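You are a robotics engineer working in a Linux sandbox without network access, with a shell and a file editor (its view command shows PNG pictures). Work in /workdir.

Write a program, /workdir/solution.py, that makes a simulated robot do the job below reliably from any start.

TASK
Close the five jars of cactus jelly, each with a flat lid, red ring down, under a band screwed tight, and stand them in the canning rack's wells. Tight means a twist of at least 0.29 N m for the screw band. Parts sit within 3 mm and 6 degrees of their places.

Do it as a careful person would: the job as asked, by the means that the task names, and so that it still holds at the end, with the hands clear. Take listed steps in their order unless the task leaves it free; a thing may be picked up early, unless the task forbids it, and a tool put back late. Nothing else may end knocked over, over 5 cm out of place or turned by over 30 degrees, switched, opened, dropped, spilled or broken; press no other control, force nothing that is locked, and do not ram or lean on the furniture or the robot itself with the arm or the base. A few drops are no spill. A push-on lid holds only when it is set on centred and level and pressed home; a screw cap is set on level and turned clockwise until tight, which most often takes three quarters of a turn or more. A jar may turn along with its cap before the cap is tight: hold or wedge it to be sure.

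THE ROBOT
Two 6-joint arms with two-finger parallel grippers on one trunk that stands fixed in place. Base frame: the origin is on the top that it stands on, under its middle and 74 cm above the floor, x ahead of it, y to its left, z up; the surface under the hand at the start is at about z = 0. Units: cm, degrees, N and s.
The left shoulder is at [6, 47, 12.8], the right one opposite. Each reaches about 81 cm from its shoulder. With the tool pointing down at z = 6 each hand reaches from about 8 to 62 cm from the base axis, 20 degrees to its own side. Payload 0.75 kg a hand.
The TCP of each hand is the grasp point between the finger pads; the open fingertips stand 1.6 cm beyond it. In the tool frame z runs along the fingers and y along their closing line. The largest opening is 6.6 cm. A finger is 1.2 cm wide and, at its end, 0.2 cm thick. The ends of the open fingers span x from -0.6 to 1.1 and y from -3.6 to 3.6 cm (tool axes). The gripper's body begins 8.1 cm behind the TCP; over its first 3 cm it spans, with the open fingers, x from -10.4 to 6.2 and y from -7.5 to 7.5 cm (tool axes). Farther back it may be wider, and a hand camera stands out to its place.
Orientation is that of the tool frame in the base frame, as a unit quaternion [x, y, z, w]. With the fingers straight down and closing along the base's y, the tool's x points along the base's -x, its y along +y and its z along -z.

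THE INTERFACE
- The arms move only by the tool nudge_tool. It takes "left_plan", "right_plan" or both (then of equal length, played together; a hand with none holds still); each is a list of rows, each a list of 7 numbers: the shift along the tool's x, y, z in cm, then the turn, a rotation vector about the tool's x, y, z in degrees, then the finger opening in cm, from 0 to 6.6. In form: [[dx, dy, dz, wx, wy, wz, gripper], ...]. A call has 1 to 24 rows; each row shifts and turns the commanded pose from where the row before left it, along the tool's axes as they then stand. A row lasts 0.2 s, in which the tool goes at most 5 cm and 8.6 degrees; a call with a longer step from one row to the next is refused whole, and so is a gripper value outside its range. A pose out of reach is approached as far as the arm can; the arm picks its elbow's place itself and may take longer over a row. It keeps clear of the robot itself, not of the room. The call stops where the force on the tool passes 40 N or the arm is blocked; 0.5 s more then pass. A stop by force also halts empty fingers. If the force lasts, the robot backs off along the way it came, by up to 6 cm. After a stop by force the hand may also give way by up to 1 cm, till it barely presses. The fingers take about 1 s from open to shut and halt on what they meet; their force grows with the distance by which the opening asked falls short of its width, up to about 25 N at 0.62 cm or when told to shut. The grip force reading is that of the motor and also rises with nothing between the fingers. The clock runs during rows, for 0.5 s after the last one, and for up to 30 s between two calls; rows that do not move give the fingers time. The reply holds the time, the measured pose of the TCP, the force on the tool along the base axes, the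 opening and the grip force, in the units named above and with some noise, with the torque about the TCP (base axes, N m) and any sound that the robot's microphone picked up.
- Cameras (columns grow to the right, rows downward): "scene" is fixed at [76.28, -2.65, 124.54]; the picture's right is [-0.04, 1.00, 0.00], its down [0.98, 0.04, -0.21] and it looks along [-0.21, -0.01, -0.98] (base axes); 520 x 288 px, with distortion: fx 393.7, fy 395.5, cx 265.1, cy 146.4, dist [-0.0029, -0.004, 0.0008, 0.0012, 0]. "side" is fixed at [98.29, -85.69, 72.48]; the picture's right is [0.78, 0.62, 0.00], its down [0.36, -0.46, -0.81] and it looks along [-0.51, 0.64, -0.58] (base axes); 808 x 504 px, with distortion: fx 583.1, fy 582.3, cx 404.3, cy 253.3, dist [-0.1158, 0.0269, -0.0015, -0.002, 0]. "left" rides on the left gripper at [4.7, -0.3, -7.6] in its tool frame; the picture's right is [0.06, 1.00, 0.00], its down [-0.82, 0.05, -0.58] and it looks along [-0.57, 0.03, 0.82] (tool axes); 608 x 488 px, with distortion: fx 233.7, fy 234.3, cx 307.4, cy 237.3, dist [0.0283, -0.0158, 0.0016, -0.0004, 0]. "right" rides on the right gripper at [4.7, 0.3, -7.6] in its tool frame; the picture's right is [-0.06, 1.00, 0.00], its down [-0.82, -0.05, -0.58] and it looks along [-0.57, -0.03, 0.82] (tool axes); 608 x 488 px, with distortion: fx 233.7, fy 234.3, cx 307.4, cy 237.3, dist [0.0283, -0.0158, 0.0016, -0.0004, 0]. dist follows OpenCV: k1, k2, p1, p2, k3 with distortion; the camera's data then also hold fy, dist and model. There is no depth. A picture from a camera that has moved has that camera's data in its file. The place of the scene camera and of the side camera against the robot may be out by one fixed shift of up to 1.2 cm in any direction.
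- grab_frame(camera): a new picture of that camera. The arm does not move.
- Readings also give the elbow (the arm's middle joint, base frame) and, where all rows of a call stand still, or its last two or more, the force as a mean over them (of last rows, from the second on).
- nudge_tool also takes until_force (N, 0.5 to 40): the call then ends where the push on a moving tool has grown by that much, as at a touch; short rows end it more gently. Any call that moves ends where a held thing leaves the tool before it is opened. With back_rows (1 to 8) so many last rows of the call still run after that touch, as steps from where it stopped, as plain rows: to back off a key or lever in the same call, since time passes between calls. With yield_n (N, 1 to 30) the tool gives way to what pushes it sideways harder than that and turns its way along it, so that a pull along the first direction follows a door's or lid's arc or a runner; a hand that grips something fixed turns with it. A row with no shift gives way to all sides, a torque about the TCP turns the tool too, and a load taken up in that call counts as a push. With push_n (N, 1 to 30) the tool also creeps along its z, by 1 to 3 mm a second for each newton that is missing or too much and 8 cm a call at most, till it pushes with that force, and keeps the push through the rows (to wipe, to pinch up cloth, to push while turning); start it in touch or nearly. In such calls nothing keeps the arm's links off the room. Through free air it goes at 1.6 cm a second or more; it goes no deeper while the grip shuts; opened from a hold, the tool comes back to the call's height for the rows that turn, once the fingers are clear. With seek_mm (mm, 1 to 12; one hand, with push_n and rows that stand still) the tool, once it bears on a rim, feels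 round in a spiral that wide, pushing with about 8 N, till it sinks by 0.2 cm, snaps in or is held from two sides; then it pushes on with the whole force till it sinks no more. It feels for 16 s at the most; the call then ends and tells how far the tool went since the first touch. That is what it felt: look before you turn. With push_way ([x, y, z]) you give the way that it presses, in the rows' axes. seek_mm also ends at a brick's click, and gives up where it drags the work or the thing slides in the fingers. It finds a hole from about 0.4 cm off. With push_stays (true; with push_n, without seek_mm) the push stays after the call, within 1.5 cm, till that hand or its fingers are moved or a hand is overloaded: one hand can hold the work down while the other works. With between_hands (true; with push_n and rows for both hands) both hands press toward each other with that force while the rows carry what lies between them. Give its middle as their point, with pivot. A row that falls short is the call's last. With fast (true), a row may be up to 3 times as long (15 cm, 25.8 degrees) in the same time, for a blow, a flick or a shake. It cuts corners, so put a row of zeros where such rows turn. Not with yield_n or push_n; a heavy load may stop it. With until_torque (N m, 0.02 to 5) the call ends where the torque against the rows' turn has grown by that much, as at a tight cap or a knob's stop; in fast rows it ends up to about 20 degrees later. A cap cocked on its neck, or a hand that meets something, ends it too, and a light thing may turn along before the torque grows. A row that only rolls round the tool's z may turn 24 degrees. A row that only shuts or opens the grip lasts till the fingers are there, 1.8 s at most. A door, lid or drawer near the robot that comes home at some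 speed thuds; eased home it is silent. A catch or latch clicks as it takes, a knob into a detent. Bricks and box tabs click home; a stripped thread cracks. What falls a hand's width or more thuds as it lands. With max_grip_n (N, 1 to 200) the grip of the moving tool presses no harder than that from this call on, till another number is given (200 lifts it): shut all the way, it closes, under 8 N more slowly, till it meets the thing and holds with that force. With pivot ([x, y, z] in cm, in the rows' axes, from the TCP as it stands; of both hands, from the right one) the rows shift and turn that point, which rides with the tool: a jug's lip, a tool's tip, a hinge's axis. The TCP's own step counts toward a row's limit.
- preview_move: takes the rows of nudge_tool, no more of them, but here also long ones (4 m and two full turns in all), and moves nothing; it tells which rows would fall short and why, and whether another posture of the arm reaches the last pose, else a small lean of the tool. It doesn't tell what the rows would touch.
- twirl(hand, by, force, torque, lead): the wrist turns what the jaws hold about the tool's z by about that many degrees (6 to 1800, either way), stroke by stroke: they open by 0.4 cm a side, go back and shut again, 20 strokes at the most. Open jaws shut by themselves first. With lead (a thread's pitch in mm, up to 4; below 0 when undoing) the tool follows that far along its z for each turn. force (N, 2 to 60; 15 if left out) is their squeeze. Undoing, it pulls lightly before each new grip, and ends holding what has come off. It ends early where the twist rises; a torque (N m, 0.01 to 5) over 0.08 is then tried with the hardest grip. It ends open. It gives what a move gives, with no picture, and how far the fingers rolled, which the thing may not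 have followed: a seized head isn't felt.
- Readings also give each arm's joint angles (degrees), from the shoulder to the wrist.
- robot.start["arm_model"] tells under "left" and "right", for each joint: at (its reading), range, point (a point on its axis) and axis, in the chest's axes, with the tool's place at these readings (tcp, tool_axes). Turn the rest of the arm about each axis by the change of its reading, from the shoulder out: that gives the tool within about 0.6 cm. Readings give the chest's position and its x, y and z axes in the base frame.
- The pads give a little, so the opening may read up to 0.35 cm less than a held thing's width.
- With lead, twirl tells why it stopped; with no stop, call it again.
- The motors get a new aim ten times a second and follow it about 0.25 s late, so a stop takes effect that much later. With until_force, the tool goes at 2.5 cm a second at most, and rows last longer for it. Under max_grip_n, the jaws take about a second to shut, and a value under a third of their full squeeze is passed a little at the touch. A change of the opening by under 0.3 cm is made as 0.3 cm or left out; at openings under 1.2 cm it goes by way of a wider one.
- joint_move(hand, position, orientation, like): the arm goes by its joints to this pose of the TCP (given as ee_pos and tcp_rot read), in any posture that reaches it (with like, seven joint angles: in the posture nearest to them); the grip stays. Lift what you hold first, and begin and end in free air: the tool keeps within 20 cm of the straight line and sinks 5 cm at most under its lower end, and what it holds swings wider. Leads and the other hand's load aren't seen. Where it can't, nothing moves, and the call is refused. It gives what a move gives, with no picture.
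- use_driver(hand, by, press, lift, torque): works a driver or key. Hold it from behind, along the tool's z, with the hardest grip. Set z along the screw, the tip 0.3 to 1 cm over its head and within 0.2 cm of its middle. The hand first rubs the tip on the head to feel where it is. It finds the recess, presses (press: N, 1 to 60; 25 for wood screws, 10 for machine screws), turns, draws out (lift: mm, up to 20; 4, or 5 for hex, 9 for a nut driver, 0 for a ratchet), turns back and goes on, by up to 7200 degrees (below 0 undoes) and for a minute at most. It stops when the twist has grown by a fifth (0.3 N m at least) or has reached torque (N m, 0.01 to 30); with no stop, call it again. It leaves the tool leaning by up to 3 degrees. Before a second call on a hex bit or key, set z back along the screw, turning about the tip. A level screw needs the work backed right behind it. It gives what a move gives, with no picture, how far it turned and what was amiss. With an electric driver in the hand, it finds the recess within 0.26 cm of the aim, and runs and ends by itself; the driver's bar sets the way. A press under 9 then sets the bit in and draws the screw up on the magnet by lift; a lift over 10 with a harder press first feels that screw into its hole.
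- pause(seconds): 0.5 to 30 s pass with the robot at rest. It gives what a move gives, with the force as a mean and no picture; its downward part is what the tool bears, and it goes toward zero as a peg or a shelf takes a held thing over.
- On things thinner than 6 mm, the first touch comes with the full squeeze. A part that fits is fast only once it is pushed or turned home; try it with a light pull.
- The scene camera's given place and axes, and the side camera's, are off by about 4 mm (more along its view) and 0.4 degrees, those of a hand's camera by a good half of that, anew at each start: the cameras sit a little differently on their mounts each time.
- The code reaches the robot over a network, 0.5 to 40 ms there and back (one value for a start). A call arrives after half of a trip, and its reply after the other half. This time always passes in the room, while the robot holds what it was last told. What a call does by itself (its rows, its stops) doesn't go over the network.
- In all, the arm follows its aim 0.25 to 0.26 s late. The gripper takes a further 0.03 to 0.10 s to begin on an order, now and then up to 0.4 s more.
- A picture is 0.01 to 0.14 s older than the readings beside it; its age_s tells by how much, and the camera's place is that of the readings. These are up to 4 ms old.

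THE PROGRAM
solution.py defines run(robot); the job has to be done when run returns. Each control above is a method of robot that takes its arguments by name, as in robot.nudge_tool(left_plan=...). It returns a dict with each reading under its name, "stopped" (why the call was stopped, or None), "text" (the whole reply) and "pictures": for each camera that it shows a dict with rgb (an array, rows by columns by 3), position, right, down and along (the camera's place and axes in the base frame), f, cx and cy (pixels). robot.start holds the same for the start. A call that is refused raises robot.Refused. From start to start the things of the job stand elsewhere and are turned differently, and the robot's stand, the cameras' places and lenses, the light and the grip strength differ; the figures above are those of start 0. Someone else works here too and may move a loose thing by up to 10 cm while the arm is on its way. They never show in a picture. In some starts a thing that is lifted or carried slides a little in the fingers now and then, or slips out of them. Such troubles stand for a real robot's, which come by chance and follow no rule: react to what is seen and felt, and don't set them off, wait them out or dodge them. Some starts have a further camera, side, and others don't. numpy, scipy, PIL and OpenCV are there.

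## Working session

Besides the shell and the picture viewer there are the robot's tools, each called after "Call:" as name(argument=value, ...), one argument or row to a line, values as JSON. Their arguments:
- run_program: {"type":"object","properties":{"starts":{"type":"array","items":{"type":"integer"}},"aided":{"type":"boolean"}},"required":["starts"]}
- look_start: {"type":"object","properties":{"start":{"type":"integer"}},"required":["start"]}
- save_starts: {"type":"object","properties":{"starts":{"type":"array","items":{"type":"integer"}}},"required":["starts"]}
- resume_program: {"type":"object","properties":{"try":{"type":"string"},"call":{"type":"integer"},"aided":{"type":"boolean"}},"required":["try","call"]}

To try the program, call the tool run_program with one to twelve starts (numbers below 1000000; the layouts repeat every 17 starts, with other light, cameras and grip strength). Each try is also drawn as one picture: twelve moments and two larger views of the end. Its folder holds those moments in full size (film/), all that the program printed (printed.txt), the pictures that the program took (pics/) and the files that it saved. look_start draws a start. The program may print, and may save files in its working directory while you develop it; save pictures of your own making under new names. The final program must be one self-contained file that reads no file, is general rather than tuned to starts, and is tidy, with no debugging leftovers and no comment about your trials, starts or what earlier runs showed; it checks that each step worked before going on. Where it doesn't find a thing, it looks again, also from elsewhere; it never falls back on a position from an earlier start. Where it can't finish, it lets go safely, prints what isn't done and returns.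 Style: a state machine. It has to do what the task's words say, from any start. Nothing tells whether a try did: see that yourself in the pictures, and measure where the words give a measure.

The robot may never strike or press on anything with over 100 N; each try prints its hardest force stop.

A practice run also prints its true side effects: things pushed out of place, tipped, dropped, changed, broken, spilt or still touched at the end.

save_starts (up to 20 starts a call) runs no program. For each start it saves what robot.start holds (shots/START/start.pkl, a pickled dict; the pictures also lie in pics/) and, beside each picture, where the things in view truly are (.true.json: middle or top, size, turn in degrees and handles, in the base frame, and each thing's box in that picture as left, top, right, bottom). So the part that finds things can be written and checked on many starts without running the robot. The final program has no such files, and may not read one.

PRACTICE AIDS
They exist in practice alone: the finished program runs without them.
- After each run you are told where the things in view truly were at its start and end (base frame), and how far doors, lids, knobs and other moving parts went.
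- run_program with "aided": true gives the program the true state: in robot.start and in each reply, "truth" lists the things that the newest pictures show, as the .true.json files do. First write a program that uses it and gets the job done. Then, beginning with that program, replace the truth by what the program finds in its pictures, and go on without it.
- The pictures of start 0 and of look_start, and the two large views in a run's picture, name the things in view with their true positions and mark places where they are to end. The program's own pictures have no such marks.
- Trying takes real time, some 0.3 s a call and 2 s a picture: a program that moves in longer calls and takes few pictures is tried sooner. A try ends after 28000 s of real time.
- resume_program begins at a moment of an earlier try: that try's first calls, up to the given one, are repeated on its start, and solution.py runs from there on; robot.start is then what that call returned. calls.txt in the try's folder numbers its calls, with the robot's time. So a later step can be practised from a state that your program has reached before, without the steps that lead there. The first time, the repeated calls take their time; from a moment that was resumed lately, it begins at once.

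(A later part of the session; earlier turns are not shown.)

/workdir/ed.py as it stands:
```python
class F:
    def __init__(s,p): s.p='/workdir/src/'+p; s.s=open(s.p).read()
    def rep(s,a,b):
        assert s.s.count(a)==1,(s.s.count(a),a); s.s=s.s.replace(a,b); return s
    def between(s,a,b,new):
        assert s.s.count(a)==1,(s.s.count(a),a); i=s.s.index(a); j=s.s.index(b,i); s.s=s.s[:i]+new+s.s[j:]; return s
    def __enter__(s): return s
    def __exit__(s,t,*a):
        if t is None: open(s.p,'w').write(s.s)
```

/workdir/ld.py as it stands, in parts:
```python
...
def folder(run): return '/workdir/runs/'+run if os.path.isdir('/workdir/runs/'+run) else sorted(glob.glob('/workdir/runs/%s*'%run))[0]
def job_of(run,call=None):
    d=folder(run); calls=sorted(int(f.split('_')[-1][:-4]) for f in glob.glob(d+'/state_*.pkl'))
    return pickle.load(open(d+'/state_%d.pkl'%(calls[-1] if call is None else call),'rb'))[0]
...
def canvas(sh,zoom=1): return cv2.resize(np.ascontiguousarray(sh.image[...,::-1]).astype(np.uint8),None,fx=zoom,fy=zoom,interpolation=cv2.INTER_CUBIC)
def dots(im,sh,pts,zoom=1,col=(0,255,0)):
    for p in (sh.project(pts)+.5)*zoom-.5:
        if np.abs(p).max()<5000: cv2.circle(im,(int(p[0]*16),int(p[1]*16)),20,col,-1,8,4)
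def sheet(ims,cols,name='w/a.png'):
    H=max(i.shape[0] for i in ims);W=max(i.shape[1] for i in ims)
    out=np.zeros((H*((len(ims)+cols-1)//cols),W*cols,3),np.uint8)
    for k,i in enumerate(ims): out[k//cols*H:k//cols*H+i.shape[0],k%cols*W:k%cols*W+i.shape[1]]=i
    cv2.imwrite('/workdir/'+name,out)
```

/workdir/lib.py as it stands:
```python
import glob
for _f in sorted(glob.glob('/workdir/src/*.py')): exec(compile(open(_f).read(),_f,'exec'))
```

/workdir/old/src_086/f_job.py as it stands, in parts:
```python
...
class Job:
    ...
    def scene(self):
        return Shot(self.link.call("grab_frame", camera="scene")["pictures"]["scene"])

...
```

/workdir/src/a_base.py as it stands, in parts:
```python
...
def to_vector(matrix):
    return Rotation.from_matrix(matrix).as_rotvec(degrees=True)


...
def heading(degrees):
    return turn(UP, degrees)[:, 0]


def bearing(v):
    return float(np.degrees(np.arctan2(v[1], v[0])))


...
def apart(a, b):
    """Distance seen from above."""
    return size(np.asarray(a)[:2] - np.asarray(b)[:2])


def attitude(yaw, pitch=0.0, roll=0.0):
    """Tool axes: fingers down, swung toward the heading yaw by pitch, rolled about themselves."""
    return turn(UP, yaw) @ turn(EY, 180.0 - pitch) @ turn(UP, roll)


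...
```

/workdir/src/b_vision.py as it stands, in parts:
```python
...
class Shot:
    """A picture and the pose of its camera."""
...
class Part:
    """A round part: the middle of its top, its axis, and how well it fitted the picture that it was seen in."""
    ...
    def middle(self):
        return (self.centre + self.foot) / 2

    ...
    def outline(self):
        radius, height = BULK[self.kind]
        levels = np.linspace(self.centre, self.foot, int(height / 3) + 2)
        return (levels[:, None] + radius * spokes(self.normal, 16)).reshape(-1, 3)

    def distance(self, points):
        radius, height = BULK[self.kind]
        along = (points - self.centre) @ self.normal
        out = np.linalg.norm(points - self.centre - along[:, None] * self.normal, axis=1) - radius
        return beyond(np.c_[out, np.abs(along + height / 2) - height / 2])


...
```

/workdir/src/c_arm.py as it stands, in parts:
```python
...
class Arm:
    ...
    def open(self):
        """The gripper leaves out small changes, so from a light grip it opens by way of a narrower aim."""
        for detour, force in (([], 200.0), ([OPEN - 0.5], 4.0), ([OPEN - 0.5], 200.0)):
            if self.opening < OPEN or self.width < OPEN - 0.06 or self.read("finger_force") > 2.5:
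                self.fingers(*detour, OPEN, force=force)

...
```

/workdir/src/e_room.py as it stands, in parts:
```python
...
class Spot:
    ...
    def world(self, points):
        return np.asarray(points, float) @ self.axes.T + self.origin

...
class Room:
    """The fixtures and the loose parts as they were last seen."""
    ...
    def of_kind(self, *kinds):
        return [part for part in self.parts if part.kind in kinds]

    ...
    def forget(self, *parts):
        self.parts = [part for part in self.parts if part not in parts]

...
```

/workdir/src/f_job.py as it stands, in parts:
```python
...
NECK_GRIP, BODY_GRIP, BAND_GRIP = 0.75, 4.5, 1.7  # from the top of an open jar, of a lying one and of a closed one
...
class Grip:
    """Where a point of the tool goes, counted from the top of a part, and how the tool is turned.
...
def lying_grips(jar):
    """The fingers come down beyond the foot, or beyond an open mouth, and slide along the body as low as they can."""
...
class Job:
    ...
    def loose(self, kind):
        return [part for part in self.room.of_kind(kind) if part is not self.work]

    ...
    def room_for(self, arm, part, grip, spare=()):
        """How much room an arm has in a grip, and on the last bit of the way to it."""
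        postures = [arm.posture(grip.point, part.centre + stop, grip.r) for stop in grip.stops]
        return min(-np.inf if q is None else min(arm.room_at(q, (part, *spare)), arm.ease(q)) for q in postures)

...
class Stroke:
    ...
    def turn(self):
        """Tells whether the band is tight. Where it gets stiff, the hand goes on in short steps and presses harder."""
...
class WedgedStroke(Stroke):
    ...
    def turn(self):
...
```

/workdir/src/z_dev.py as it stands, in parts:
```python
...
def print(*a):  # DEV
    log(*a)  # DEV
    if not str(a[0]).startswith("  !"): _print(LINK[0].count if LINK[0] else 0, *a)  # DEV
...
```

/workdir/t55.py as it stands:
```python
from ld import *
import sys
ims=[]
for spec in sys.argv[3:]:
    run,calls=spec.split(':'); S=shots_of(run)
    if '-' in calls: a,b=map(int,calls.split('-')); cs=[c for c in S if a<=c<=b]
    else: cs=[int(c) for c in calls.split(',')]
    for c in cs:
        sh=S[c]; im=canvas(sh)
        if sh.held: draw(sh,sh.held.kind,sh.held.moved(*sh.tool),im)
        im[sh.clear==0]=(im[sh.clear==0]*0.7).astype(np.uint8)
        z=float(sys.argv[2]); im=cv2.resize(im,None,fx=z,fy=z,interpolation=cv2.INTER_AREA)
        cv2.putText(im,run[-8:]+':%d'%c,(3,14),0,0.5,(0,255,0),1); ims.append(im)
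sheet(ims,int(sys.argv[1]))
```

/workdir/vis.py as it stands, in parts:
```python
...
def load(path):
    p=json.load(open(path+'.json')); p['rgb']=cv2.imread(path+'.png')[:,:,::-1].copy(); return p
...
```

Call:
run_program(
  starts=[4,7,15],
  aided=true,
)

```text
start 4: the program ran to its end; ended at 175 s after 100 calls; force stops 0; side effects: none; picture: runs/090_start4/film.png
truly, at the start (base frame, cm): canning rack middle [48.2, -8.7, 1.9], turned 89.0 degrees; jelly jar middle [50.2, -28.9, 5.8], turned -85.0 degrees; flat lid middle [62.1, 10.5, 2.4], turned 88.0 degrees; jelly jar middle [43.3, -47.5, 5.8], turned -151.0 degrees; flat lid middle [62.5, 20.8, 2.4], turned 88.0 degrees; jelly jar middle [67.0, -29.1, 5.8], turned -114.0 degrees; flat lid middle [63.0, 31.2, 2.4], turned 88.0 degrees; jelly jar middle [64.4, -62.7, 3.4], turned 6.0 degrees; flat lid middle [63.4, 41.6, 2.4], turned 88.0 degrees; jelly jar middle [40.5, -29.8, 5.8], turned -89.0 degrees; flat lid middle [51.3, 16.1, 2.4], turned 88.0 degrees; screw band middle [40.1, 11.4, 1.8], turned 88.0 degrees; screw band middle [42.7, 20.8, 1.8], turned 170.0 degrees; screw band middle [41.0, 32.1, 1.8], turned 88.0 degrees; screw band middle [38.7, 43.9, 1.8], turned -144.0 degrees; screw band middle [52.4, 47.4, 1.6], turned -34.0 degrees
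truly, at the end (base frame, cm): canning rack middle [48.2, -8.7, 1.9], turned 89.0 degrees; jelly jar middle [50.2, -28.9, 5.8], turned -85.0 degrees; flat lid middle [62.1, 10.5, 2.4], turned 88.0 degrees; jelly jar middle [43.3, -47.5, 5.8], turned -151.0 degrees; flat lid middle [62.5, 20.8, 2.4], turned 88.0 degrees; jelly jar middle [67.0, -29.1, 5.8], turned -114.0 degrees; flat lid middle [63.0, 31.2, 2.4], turned 88.0 degrees; jelly jar middle [62.8, -47.6, 5.8], turned -168.0 degrees; flat lid middle [63.4, 41.6, 2.4], turned 88.0 degrees; jelly jar middle [40.5, -29.8, 5.8], turned -89.0 degrees; flat lid middle [51.3, 16.1, 2.4], turned 88.0 degrees; screw band middle [40.1, 11.4, 1.8], turned 88.0 degrees; screw band middle [42.7, 20.8, 1.8], turned 170.0 degrees; screw band middle [41.0, 32.1, 1.8], turned 88.0 degrees; screw band middle [38.7, 43.9, 1.8], turned -144.0 degrees; screw band middle [52.4, 47.4, 1.6], turned -34.0 degrees

start 7: the program ran to its end; ended at 183 s after 95 calls; force stops 0; side effects: cj jar4 broken; picture: runs/090_start7/film.png
truly, at the start (base frame, cm): canning rack middle [49.3, -11.5, 1.9], turned 84.0 degrees; jelly jar middle [52.9, -35.5, 5.8], turned 135.0 degrees; flat lid middle [62.4, 11.2, 2.4], turned 88.0 degrees; jelly jar middle [67.9, -33.0, 5.8], turned -100.0 degrees; flat lid middle [62.7, 21.6, 2.4], turned 88.0 degrees; jelly jar middle [51.3, -53.7, 5.8], turned 16.0 degrees; flat lid middle [63.0, 32.0, 2.4], turned 88.0 degrees; jelly jar middle [42.1, -47.2, 5.8], turned 172.0 degrees; flat lid middle [63.3, 42.4, 2.4], turned 88.0 degrees; jelly jar middle [28.3, -37.9, 3.4], turned 91.0 degrees; flat lid middle [51.6, 16.7, 2.4], turned 88.0 degrees; screw band middle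 [39.5, 34.6, 1.8], turned 151.0 degrees; screw band middle [40.3, 13.5, 1.8], turned 47.0 degrees; screw band middle [50.6, 26.4, 1.8], turned 11.0 degrees; screw band middle [51.4, 47.2, 1.8], turned -169.0 degrees; screw band middle [52.2, 37.5, 1.8], turned 88.0 degrees
truly, at the end (base frame, cm): canning rack middle [49.3, -11.5, 1.9], turned 84.0 degrees; jelly jar middle [52.9, -35.5, 5.8], turned 135.0 degrees; flat lid middle [62.4, 11.2, 2.4], turned 88.0 degrees; jelly jar middle [67.9, -33.0, 5.8], turned -100.0 degrees; flat lid middle [62.7, 21.6, 2.4], turned 88.0 degrees; jelly jar middle [51.3, -53.7, 5.8], turned 16.0 degrees; flat lid middle [63.0, 32.0, 2.4], turned 88.0 degrees; jelly jar middle [42.1, -47.2, 5.8], turned 172.0 degrees; flat lid middle [63.3, 42.4, 2.4], turned 88.0 degrees; jelly jar middle [1281.8, -1793.7, -6077.5], turned 46.0 degrees; flat lid middle [51.6, 16.7, 2.4], turned 88.0 degrees; screw band middle [39.5, 34.6, 1.8], turned 151.0 degrees; screw band middle [40.3, 13.5, 1.8], turned 47.0 degrees; screw band middle [50.6, 26.4, 1.8], turned 11.0 degrees; screw band middle [51.4, 47.2, 1.8], turned -169.0 degrees; screw band middle [52.2, 37.5, 1.8], turned 88.0 degrees
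95 Trouble: stopped in row 1 (right hand): the held thing left the tool

start 15: the program ran to its end; ended at 106 s after 52 calls; force stops 0; side effects: none; picture: runs/090_start15/film.png
truly, at the start (base frame, cm): canning rack middle [47.9, -4.5, 1.9], turned 91.0 degrees; jelly jar middle [31.8, -34.9, 5.8], turned 115.0 degrees; flat lid middle [60.5, 16.0, 2.4], turned 92.0 degrees; jelly jar middle [47.0, -23.3, 5.8], turned -22.0 degrees; flat lid middle [60.1, 26.4, 2.4], turned 92.0 degrees; jelly jar middle [56.6, -48.6, 5.8], turned -134.0 degrees; flat lid middle [59.6, 36.8, 2.4], turned 92.0 degrees; jelly jar middle [44.9, -58.4, 3.4], turned -177.0 degrees; flat lid middle [59.2, 47.2, 2.4], turned 92.0 degrees; jelly jar middle [33.1, -58.5, 3.4], turned 1.0 degrees; flat lid middle [49.3, 20.7, 2.4], turned 92.0 degrees; screw band middle [38.5, 15.0, 1.8], turned 92.0 degrees; screw band middle [38.1, 25.4, 1.8], turned 92.0 degrees; screw band middle [37.8, 38.3, 1.8], turned 86.0 degrees; screw band middle [30.8, 51.1, 1.4], turned -2.0 degrees; screw band middle [41.9, 49.5, 1.8], turned 66.0 degrees
truly, at the end (base frame, cm): canning rack middle [47.9, -4.5, 1.9], turned 91.0 degrees; jelly jar middle [31.8, -34.9, 5.8], turned 115.0 degrees; flat lid middle [60.5, 16.0, 2.4], turned 92.0 degrees; jelly jar middle [47.0, -23.3, 5.8], turned -22.0 degrees; flat lid middle [60.1, 26.4, 2.4], turned 92.0 degrees; jelly jar middle [56.6, -48.6, 5.8], turned -134.0 degrees; flat lid middle [59.6, 36.8, 2.4], turned 92.0 degrees; jelly jar middle [44.9, -58.4, 3.4], turned -177.0 degrees; flat lid middle [59.2, 47.2, 2.4], turned 92.0 degrees; jelly jar middle [33.1, -58.5, 3.4], turned 1.0 degrees; flat lid middle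 [49.3, 20.7, 2.4], turned 92.0 degrees; screw band middle [38.5, 15.0, 1.8], turned 92.0 degrees; screw band middle [38.1, 25.4, 1.8], turned 92.0 degrees; screw band middle [37.8, 38.3, 1.8], turned 86.0 degrees; screw band middle [30.8, 51.1, 1.4], turned -2.0 degrees; screw band middle [41.9, 49.5, 1.8], turned 66.0 degrees
52 Trouble: the rack has been moved
```

```bash
cd /workdir; for s in 4 7; do echo "--- $s"; awk '/== stand_up/{p=1} p' runs/090_start$s/log.txt | cut -c1-170; done; cat runs/090_start15/log.txt | cut -c1-200; OMP_NUM_THREADS=1 python t55.py 4 0.65 090_start7:62-90 090_start4:58-84
```

```text
--- 4
54 == stand_up t 111 real 120
56 lying lying jar [ 64.77 -67.27   3.4 ] lean 90.0 q 0.69 1.00 | true [64.4, -62.7, 3.4] d [-0.19  0.19 -0.  ] tilt 90
56 grip [ -3.98 -14.99   0.52] -7.080719492973406 1.903007258110926
59 lying lying jar [ 64.84 -67.3    3.4 ] lean 90.0 q 0.57 1.00 | true [64.4, -62.7, 3.4] d [-0.05  0.17  0.  ] tilt 90
59 moved [0.04 0.14 0.  ] -0.9731292696033336
65 at [-0.03 -0.06 -0.25] [10.1 -0.7  0.6] [ -6.15  44.57  55.4  -10.82  70.93  80.62]
66     sees [-0.06  0.    0.  ] 0.2 q 0.49 1.00
66      lying jar [ 64.84 -67.3    3.4 ] lean 90.0 q 0.57 1.00 | true [64.4, -62.7, 3.4] d [-0.05  0.17  0.  ] tilt 90
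72 at [-0.07 -0.22 -0.29] [-4.5  0.1 -0.2] [ -6.13  46.91  57.78 -11.11  66.62  81.77]
73     sees [ 0.   -0.03  0.  ] 0.4 q 0.51 1.00
73      lying jar [ 64.84 -67.3    3.4 ] lean 90.0 q 0.57 1.00 | true [64.4, -62.7, 3.4] d [-0.05  0.17  0.  ] tilt 90
76 at [-0.15 -0.18 -0.46] [15.5 -2.7  0.9] [ -9.58  49.56  53.07 -10.58  68.15  77.49]
77     sees [-0.3   0.09  0.  ] 4.1 q 0.29 0.81
77      lying jar [ 64.84 -67.3    3.4 ] lean 90.0 q 0.57 1.00 | true [64.6, -63.1, 3.4] d [-0.25  0.57  0.  ] tilt 90
78 at [-0.03  0.02  0.17] [-13.8   3.4  -0.3] [-13.24  52.22  46.73  -9.44  70.14  72.92]
79     sees [-0.03  0.06  0.  ] 3.1 q 0.16 0.88
79      lying jar [ 64.84 -67.3    3.4 ] lean 90.0 q 0.57 1.00 | true [64.6, -63.1, 3.4] d [-0.25  0.57  0.  ] tilt 90
80 at [ 0.04  0.01 -0.11] [ 7.5 -1.1 -6.1] [-13.24  52.18  45.71  -9.59  71.55  73.32]
81     sees [ 0.31 -0.06  0.  ] 2.1 q 0.22 0.90
81      lying jar [ 64.84 -67.3    3.4 ] lean 90.0 q 0.57 1.00 | true [64.4, -63.1, 3.4] d [-0.05  0.57  0.  ] tilt 90
82 w 6.53 31.4
83 gripped lying jar [ 64.84 -67.3    3.4 ] lean 90.0 q 0.57 1.00 | true [64.4, -63.1, 3.4] d [-0.05  0.57  0.  ] tilt 90
84 == bring_jar t 145 real 156
88 slanted jar [ 69.37 -43.17  12.01] lean 49.3 q 0.00 0.00 | true [66.9, -44.9, 9.1] d [-0.71 -0.03 -0.22] tilt 50
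91 swivel [-0.06  0.04 -0.26] [ 8.9 -1.  -5.8] 6.53 6.3
92 swivel jar [ 62.37 -47.26  10.6 ] lean 0.0 q 0.00 0.00 | true [65.4, -45.8, 6.6] d [-3.03 -1.46 -0.8 ] tilt 27
93 swivel [-0.1   0.   -0.31] [ 4.8 -0.9 -4.7] 6.5 5.6
94 swivel jar [ 62.37 -47.26  10.6 ] lean 0.0 q 0.00 0.00 | true [63.6, -46.8, 6.1] d [-1.23 -0.46 -0.3 ] tilt 6
95 swivel [0.2  0.33 0.33] [11.  -1.3 -2.8] 6.5 5.6
96 swivel jar [ 62.37 -47.26  10.6 ] lean 0.0 q 0.00 0.00 | true [62.5, -47.2, 6.0] d [-0.13 -0.06 -0.2 ] tilt 4
100 upright jar [ 62.37 -47.26  10.6 ] lean 0.0 q 0.00 0.00 | true [62.8, -47.6, 5.8] d [-0.43  0.34  0.  ] tilt 0
100 == next_step t 175 real 198
--- 7
58 == stand_up t 118 real 123
60 lying lying jar [ 23.3  -38.62   3.4 ] lean 90.0 q 0.51 1.00 | true [28.3, -37.9, 3.4] d [-0.2  -0.67 -0.  ] tilt 90
60   ! little room right 0.43
60 grip [-18.72 -23.78   3.98] -7.335174197689255 0.4341764186167203
64 lying lying jar [ 23.38 -38.2    3.4 ] lean 90.0 q 0.46 1.00 | true [28.3, -37.9, 3.4] d [-0.12 -0.18  0.  ] tilt 90
64 moved [-0.09 -0.48  0.  ] 0.7812207686510249
70 at [0.04 0.08 0.08] [ 1.9  1.9 -0.7] [  23.22   16.68  107.28   -4.07   83.5  -155.88]
71     sees [0.08 0.03 0.  ] 0.3 q 0.44 1.00
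71      lying jar [ 23.38 -38.2    3.4 ] lean 90.0 q 0.46 1.00 | true [28.3, -37.9, 3.4] d [-0.12 -0.18  0.  ] tilt 90
74 at [ 0.02 -0.   -0.01] [-2.8 -1.7  0.8] [  21.94   18.75  110.     -4.45   77.83 -156.4 ]
75     sees [ 0.04 -0.01 -0.  ] -0.8 q 0.47 1.00
75      lying jar [ 23.38 -38.2    3.4 ] lean 90.0 q 0.46 1.00 | true [28.3, -37.9, 3.4] d [-0.12 -0.18  0.  ] tilt 90
78 at [-0.03  0.05 -0.01] [ 0.9 -1.5 -1.1] [  23.97   13.82  117.98   -3.42   74.95 -154.3 ]
79     sees [-0.32  0.14  0.  ] 2.3 q 0.38 0.88
79      lying jar [ 23.38 -38.2    3.4 ] lean 90.0 q 0.46 1.00 | true [26.3, -38.2, 3.4] d [1.88 0.12 0.  ] tilt 90
80 at [ 0.07  0.1  -0.03] [ 4.4  1.7 -3.8] [  26.72    8.94  125.65   -2.29   72.52 -152.  ]
81     sees [-2.2  -0.67  0.  ] 6.5 q 0.23 0.61
81      lying jar [ 23.38 -38.2    3.4 ] lean 90.0 q 0.46 1.00 | true [22.7, -38.5, 3.4] d [5.48 0.42 0.  ] tilt 90
82 at [-0.09 -0.1   0.05] [-5.3 -3.  -1.4] [  26.93    9.39  124.62   -2.06   73.71 -152.09]
83     sees [ 0.38 -0.13  0.  ] 4.8 q 0.21 0.84
83      lying jar [ 23.38 -38.2    3.4 ] lean 90.0 q 0.46 1.00 | true [22.9, -38.4, 3.5] d [ 5.28  0.32 -0.1 ] tilt 92
84 w 6.57 31.5
85 gripped lying jar [ 23.38 -38.2    3.4 ] lean 90.0 q 0.46 1.00 | true [22.9, -38.3, 3.5] d [ 5.28  0.22 -0.1 ] tilt 92
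86 == bring_jar t 155 real 167
86   ! little room right 0.51
93 slanted jar [ 73.43 -55.39  10.34] lean 64.5 q 0.00 0.00 | true [74.5, -54.9, 10.5] d [-4.72  1.84 -2.23] tilt 71
95   ! stop 95 ['right_ee_pos: [70.2, -53.07, 5.98]', 'right_contact_force: [4.2, 0.4, 0.7]', 'right_gripper_width: 5.18', 'right_elbow: [29.79, -46.38, 32.03]', "right j
95 Trouble: stopped in row 1 (right hand): the held thing left the tool
0 == survey t 0 real 0
26 calibrated left 54 [-1.2   0.05 -0.31  1.54  0.87  0.19 -0.48  0.18  0.14 -0.21  0.06 -0.02  0.06 -0.13 -0.  ] [0.4  0.34 0.19 0.29 0.26] 5 -34.5
50 calibrated right 23 [-0.21 -0.05  0.32  1.65  0.01 -4.51  0.5   0.15  0.08 -0.14  0.14 -0.05  0.14 -0.1  -0.08] [0.17 0.24 0.2  0.09 0.11] 5 -34.5
52 Trouble: the rack has been moved
```

View /workdir/w/a.png

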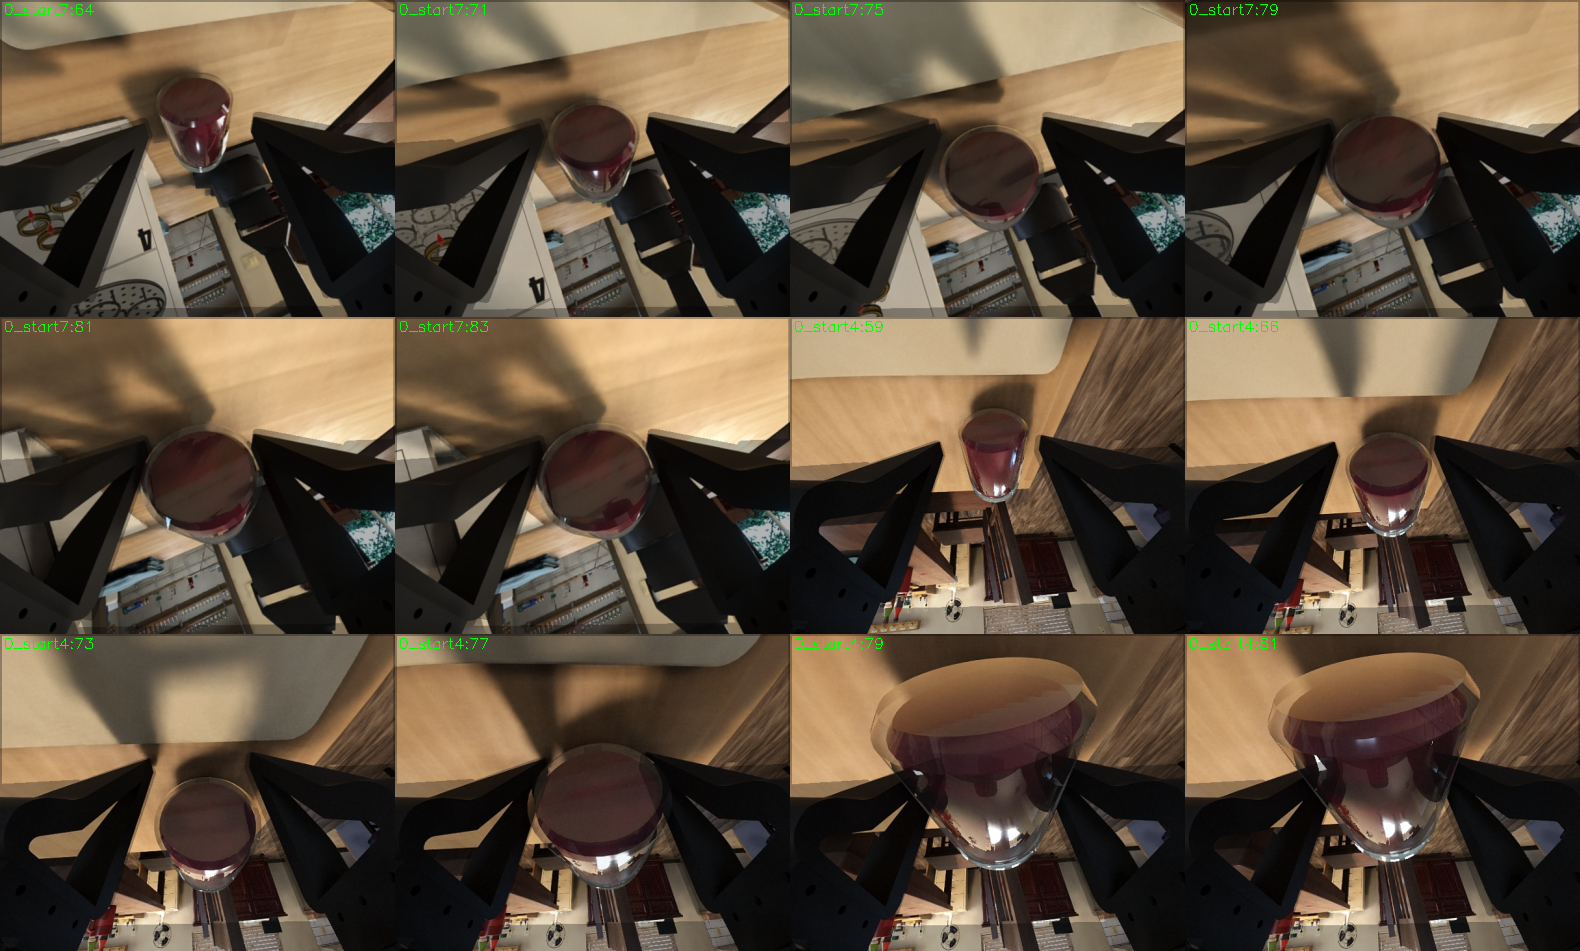

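```bash
cd /workdir && python - <<'E'
from ed import F
with F('f_job.py') as f:
    f.between('def lying_grips','def root_grips','''def lying_grips(jar):
    """The fingers come down beyond the foot, or beyond an open mouth, and slide along the body as low as they can.

    Their leading edges lean over the jar, and so roll it into the middle."""
    by_mouth, by_foot = [(True, pitch) for pitch in (14, 7, 22)], [(False, pitch) for pitch in (-10, -3, 5)]
    for bank, (mouth, pitch) in itertools.product((0, 4, -4, 8, -8, 13, -13), by_mouth * (jar.kind == "lying jar") + by_foot):
        r, up = (turn(jar.normal, bank) @ v for v in (attitude(bearing(jar.normal), pitch), UP))
        tips = (box((TIP_FRONT, TIP_BACK), (-3.4, 3.4), (TIP_Z, TIP_Z), 7) - BLADE) @ r.T
        low, along = (0.25 - BULK["jar"][0] - tips[:, 2].min()) / up[2], tips @ jar.normal
        end = BODY_GRIP + 0.1 - along.min() if mouth else BODY_GRIP - BULK[jar.kind][1] - 2.0 - along.max()
        stops = ((end, 6.6), (end, 2.6), (end, low), (0.45 * end, low), (0.0, low), (0.0, low / 3))
        yield Grip(BLADE, -BODY_GRIP * jar.normal, r, stops, up)


''')
E
cat > t83.py <<'E'
from ld import *
import lib
lib.log=lambda *a:None
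def show(job,jar,arm):
    G=list(lying_grips(jar))
    rows={}
    for g in G:
        v=to_vector(attitude(bearing(jar.normal)).T@g.r); m=(g.stops[0]-g.offset)@jar.normal>0
        rows.setdefault(('M' if m else 'F',int(round(-v[1]))),[]).append(job.room_for(arm,jar,g))
    print('  ',arm.hand,jar.middle,round(bearing(jar.normal)))
    for k,v in rows.items(): print('     ',k,np.array(v))
for n in (0,4,7,11,15):
    run='089_start%d'%n; job=job_of(run); print(run)
    job.room.forget(*job.loose('jar'))
    for jar in job.loose('lying jar'): show(job,jar,job.right)
for run,call,mid,yaw in (('086_start5',1116,[48.5,12.42,4.5],6),('086_start15',244,[48.75,10.1,4.5],-6)):
    job=job_of(run,call); print(run)
    first=job_of(run,[int(l.split()[0]) for l in open(folder(run)+'/log.txt') if '== choose_station' in l][0])
    job.room.parts+=[Part('puck',l.foot) for l in first.room.of_kind('lid')]
    job.room.forget(job.work)
    jar=Part('lying closed jar',mid+5.01*heading(yaw),heading(yaw))
    print([(p.kind,round(float(p.distance(jar.outline()).min()),2)) for p in job.room.parts if apart(p.centre,mid)<15], apart(mid,job.room.rack.origin))
    show(job,jar,job.left)
E
OMP_NUM_THREADS=1 python t83.py
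```

```text
089_start0
   right [ 32.23 -56.61   3.4 ] -88
      ('M', 14) [4.68 4.13 5.33 3.56 5.97 2.82 6.74]
      ('M', 7) [4.97 4.45 5.62 3.91 6.24 3.22 7.  ]
      ('M', 22) [4.62 4.09 5.25 3.54 5.86 2.82 6.6 ]
      ('F', -10) [5.57 5.12 6.16 4.67 6.73 4.12 7.44]
      ('F', -3) [5.25 4.75 5.88 4.24 6.49 3.58 7.24]
      ('F', 5) [5.06 4.54 5.7  4.01 6.32 3.31 7.08]
089_start4
   right [ 64.18 -62.55   3.4 ] -85
      ('M', 14) [-inf 0.38 -inf 1.26 -inf 2.53 -inf]
      ('M', 7) [-inf -inf -inf 0.4  -inf 1.94 -inf]
      ('M', 22) [0.39 0.83 -inf 1.98 -inf 3.04 -inf]
      ('F', -10) [-inf -inf -inf 0.51 -inf 1.68 -inf]
      ('F', -3) [-inf 0.39 -inf 1.3  -inf 2.27 -inf]
      ('F', 5) [0.36 1.1  -inf 1.96 -inf 2.81 -inf]
089_start7
   right [ 28.17 -38.44   3.4 ] -180
      ('M', 14) [-0.62 -2.45 -0.3  -2.47  -inf -2.29  -inf]
      ('M', 7) [-1.47 -2.15 -0.3  -2.42  -inf -1.96  -inf]
      ('M', 22) [-1.49 -2.4   -inf -1.49  -inf -1.38  -inf]
      ('F', -10) [-0.92 -2.2  -0.25 -0.8  -0.3  -1.87  -inf]
      ('F', -3) [-0.87 -2.38 -0.3  -2.3   -inf -2.43  -inf]
      ('F', 5) [-1.48 -2.23 -0.3  -2.4   -inf -0.77  -inf]
089_start11
   right [ 27.53 -53.21   3.4 ] -172
      ('M', 14) [ 0.81  0.25  1.35 -0.3   1.86  -inf  2.44]
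      ('M', 7) [ 1.17  0.54  1.76 -0.12  2.29 -0.3   2.89]
      ('M', 22) [ 0.52  0.02  1.01 -0.3   1.49  -inf  2.04]
      ('F', -10) [1.51 0.86 2.11 0.08 2.63 -inf 3.19]
      ('F', -3) [ 1.11  0.49  1.65 -0.22  2.14  -inf  2.68]
      ('F', 5) [ 0.73  0.17  1.26 -0.3   1.73  -inf  2.25]
089_start15
   right [ 33.79 -58.1    3.4 ] -90
      ('M', 14) [1.97 2.68 1.59 3.38 1.2  2.69 0.71]
      ('M', 7) [2.17 2.9  1.76 3.44 1.35 3.1  0.82]
      ('M', 22) [1.69 2.34 1.35 3.05 1.01 2.63 0.59]
      ('F', -10) [1.99 2.71 1.6  3.46 1.19 4.07 0.69]
      ('F', -3) [2.23 2.98 1.82 3.7  1.39 3.49 0.85]
      ('F', 5) [2.36 3.09 1.95 3.64 1.53 3.18 1.  ]
   right [ 45.6  -57.87   3.4 ] -92
      ('M', 14) [1.98 1.6  2.69 1.21 3.4  0.72 3.75]
      ('M', 7) [2.18 1.78 2.92 1.36 3.45 0.83 3.79]
      ('M', 22) [1.71 1.37 2.36 1.02 3.06 0.6  3.68]
      ('F', -10) [2.   1.61 2.72 1.21 3.48 0.7  4.09]
      ('F', -3) [2.24 1.83 2.99 1.41 3.71 0.86 4.05]
      ('F', 5) [2.37 1.96 3.11 1.54 3.65 1.01 4.  ]
086_start5
[('puck', 0.75)] 23.43298971185304
   left [48.5  12.42  4.5 ] 6
      ('F', -10) [0.82 0.37 1.48 -inf 1.47 -inf 1.44]
      ('F', -3) [1.55 1.39 1.53 0.65 1.5  -inf 1.47]
      ('F', 5) [1.51 1.61 1.56 1.72 1.6  1.2  1.55]
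086_start15
[('lid', 3.84), ('puck', 5.49), ('puck', 5.43)] 14.914357421840336
   left [48.75 10.1   4.5 ] -6
      ('F', -10) [ -inf  -inf -1.15  -inf -1.27  -inf -0.99]
      ('F', -3) [-1.33 -1.18 -1.13  -inf -1.27  -inf -0.99]
      ('F', 5) [-1.34 -1.2  -1.11 -1.13 -1.26 -0.98 -0.99]
```

```bash
cd /workdir && cat > t84.py <<'E'
from ld import *
import sys
for run in sys.argv[1:]:
    d=folder(run); job=job_of(run,0); ims=[]
    for f in sorted(glob.glob(d+'/pics/*scene.png'))[:3]:
        m=json.load(open(f[:-4]+'.json')); m['rgb']=cv2.imread(f)[...,::-1]
        sh=Shot(m); room=Room(); room.fit(sh,[a.shoulder for a in job.arms])
        print(os.path.basename(f),sh.origin,[(n,getattr(room,n).origin[:2],round(float(getattr(room,n).quality),2)) for n in ('rack','mat','board','card')])
        im=canvas(sh,2); dots(im,sh,room.rack.world(outline('rack')[0]),2); ims.append(im[100:500,200:850])
sheet(ims,3)
E
OMP_NUM_THREADS=1 python t84.py 089_start15 090_start15
```

```text
000_scene.png [ 69.83 -18.25 124.92] [('rack', array([47.2 , -3.95]), 0.94), ('mat', array([48.1 , 30.95]), 0.93), ('board', array([ 46.8, -35.4]), 0.91), ('card', array([29.1,  6.8]), 0.86)]
004_scene.png [ 70.96 -18.1  125.45] [('rack', array([48.15, -3.8 ]), 0.98), ('mat', array([49.05, 31.35]), 0.93), ('board', array([ 47.75, -34.8 ]), 0.89), ('card', array([29.9 ,  7.25]), 1.0)]
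066_scene.png [ 70.96 -18.09 125.45] [('rack', array([48.15, -3.8 ]), 0.98), ('mat', array([49.05, 31.35]), 0.93), ('board', array([ 47.75, -34.8 ]), 0.9), ('card', array([29.9 ,  7.25]), 1.0)]
000_scene.png [ 69.83 -18.25 124.92] [('rack', array([47.2 , -3.95]), 0.94), ('mat', array([48.1 , 30.95]), 0.93), ('board', array([ 46.8, -35.4]), 0.91), ('card', array([29.1,  6.8]), 0.86)]
004_scene.png [ 70.96 -18.09 125.46] [('rack', array([48.15, -3.8 ]), 0.98), ('mat', array([49.05, 31.35]), 0.93), ('board', array([ 47.75, -34.8 ]), 0.89), ('card', array([29.9 ,  7.25]), 1.0)]
066_scene.png [ 69.62 -18.41 124.41] [('rack', array([47.05, -4.2 ]), 0.98), ('mat', array([47.6 , 30.65]), 0.93), ('board', array([ 46.7 , -34.95]), 0.9), ('card', array([28.8 ,  6.75]), 1.0)]
```

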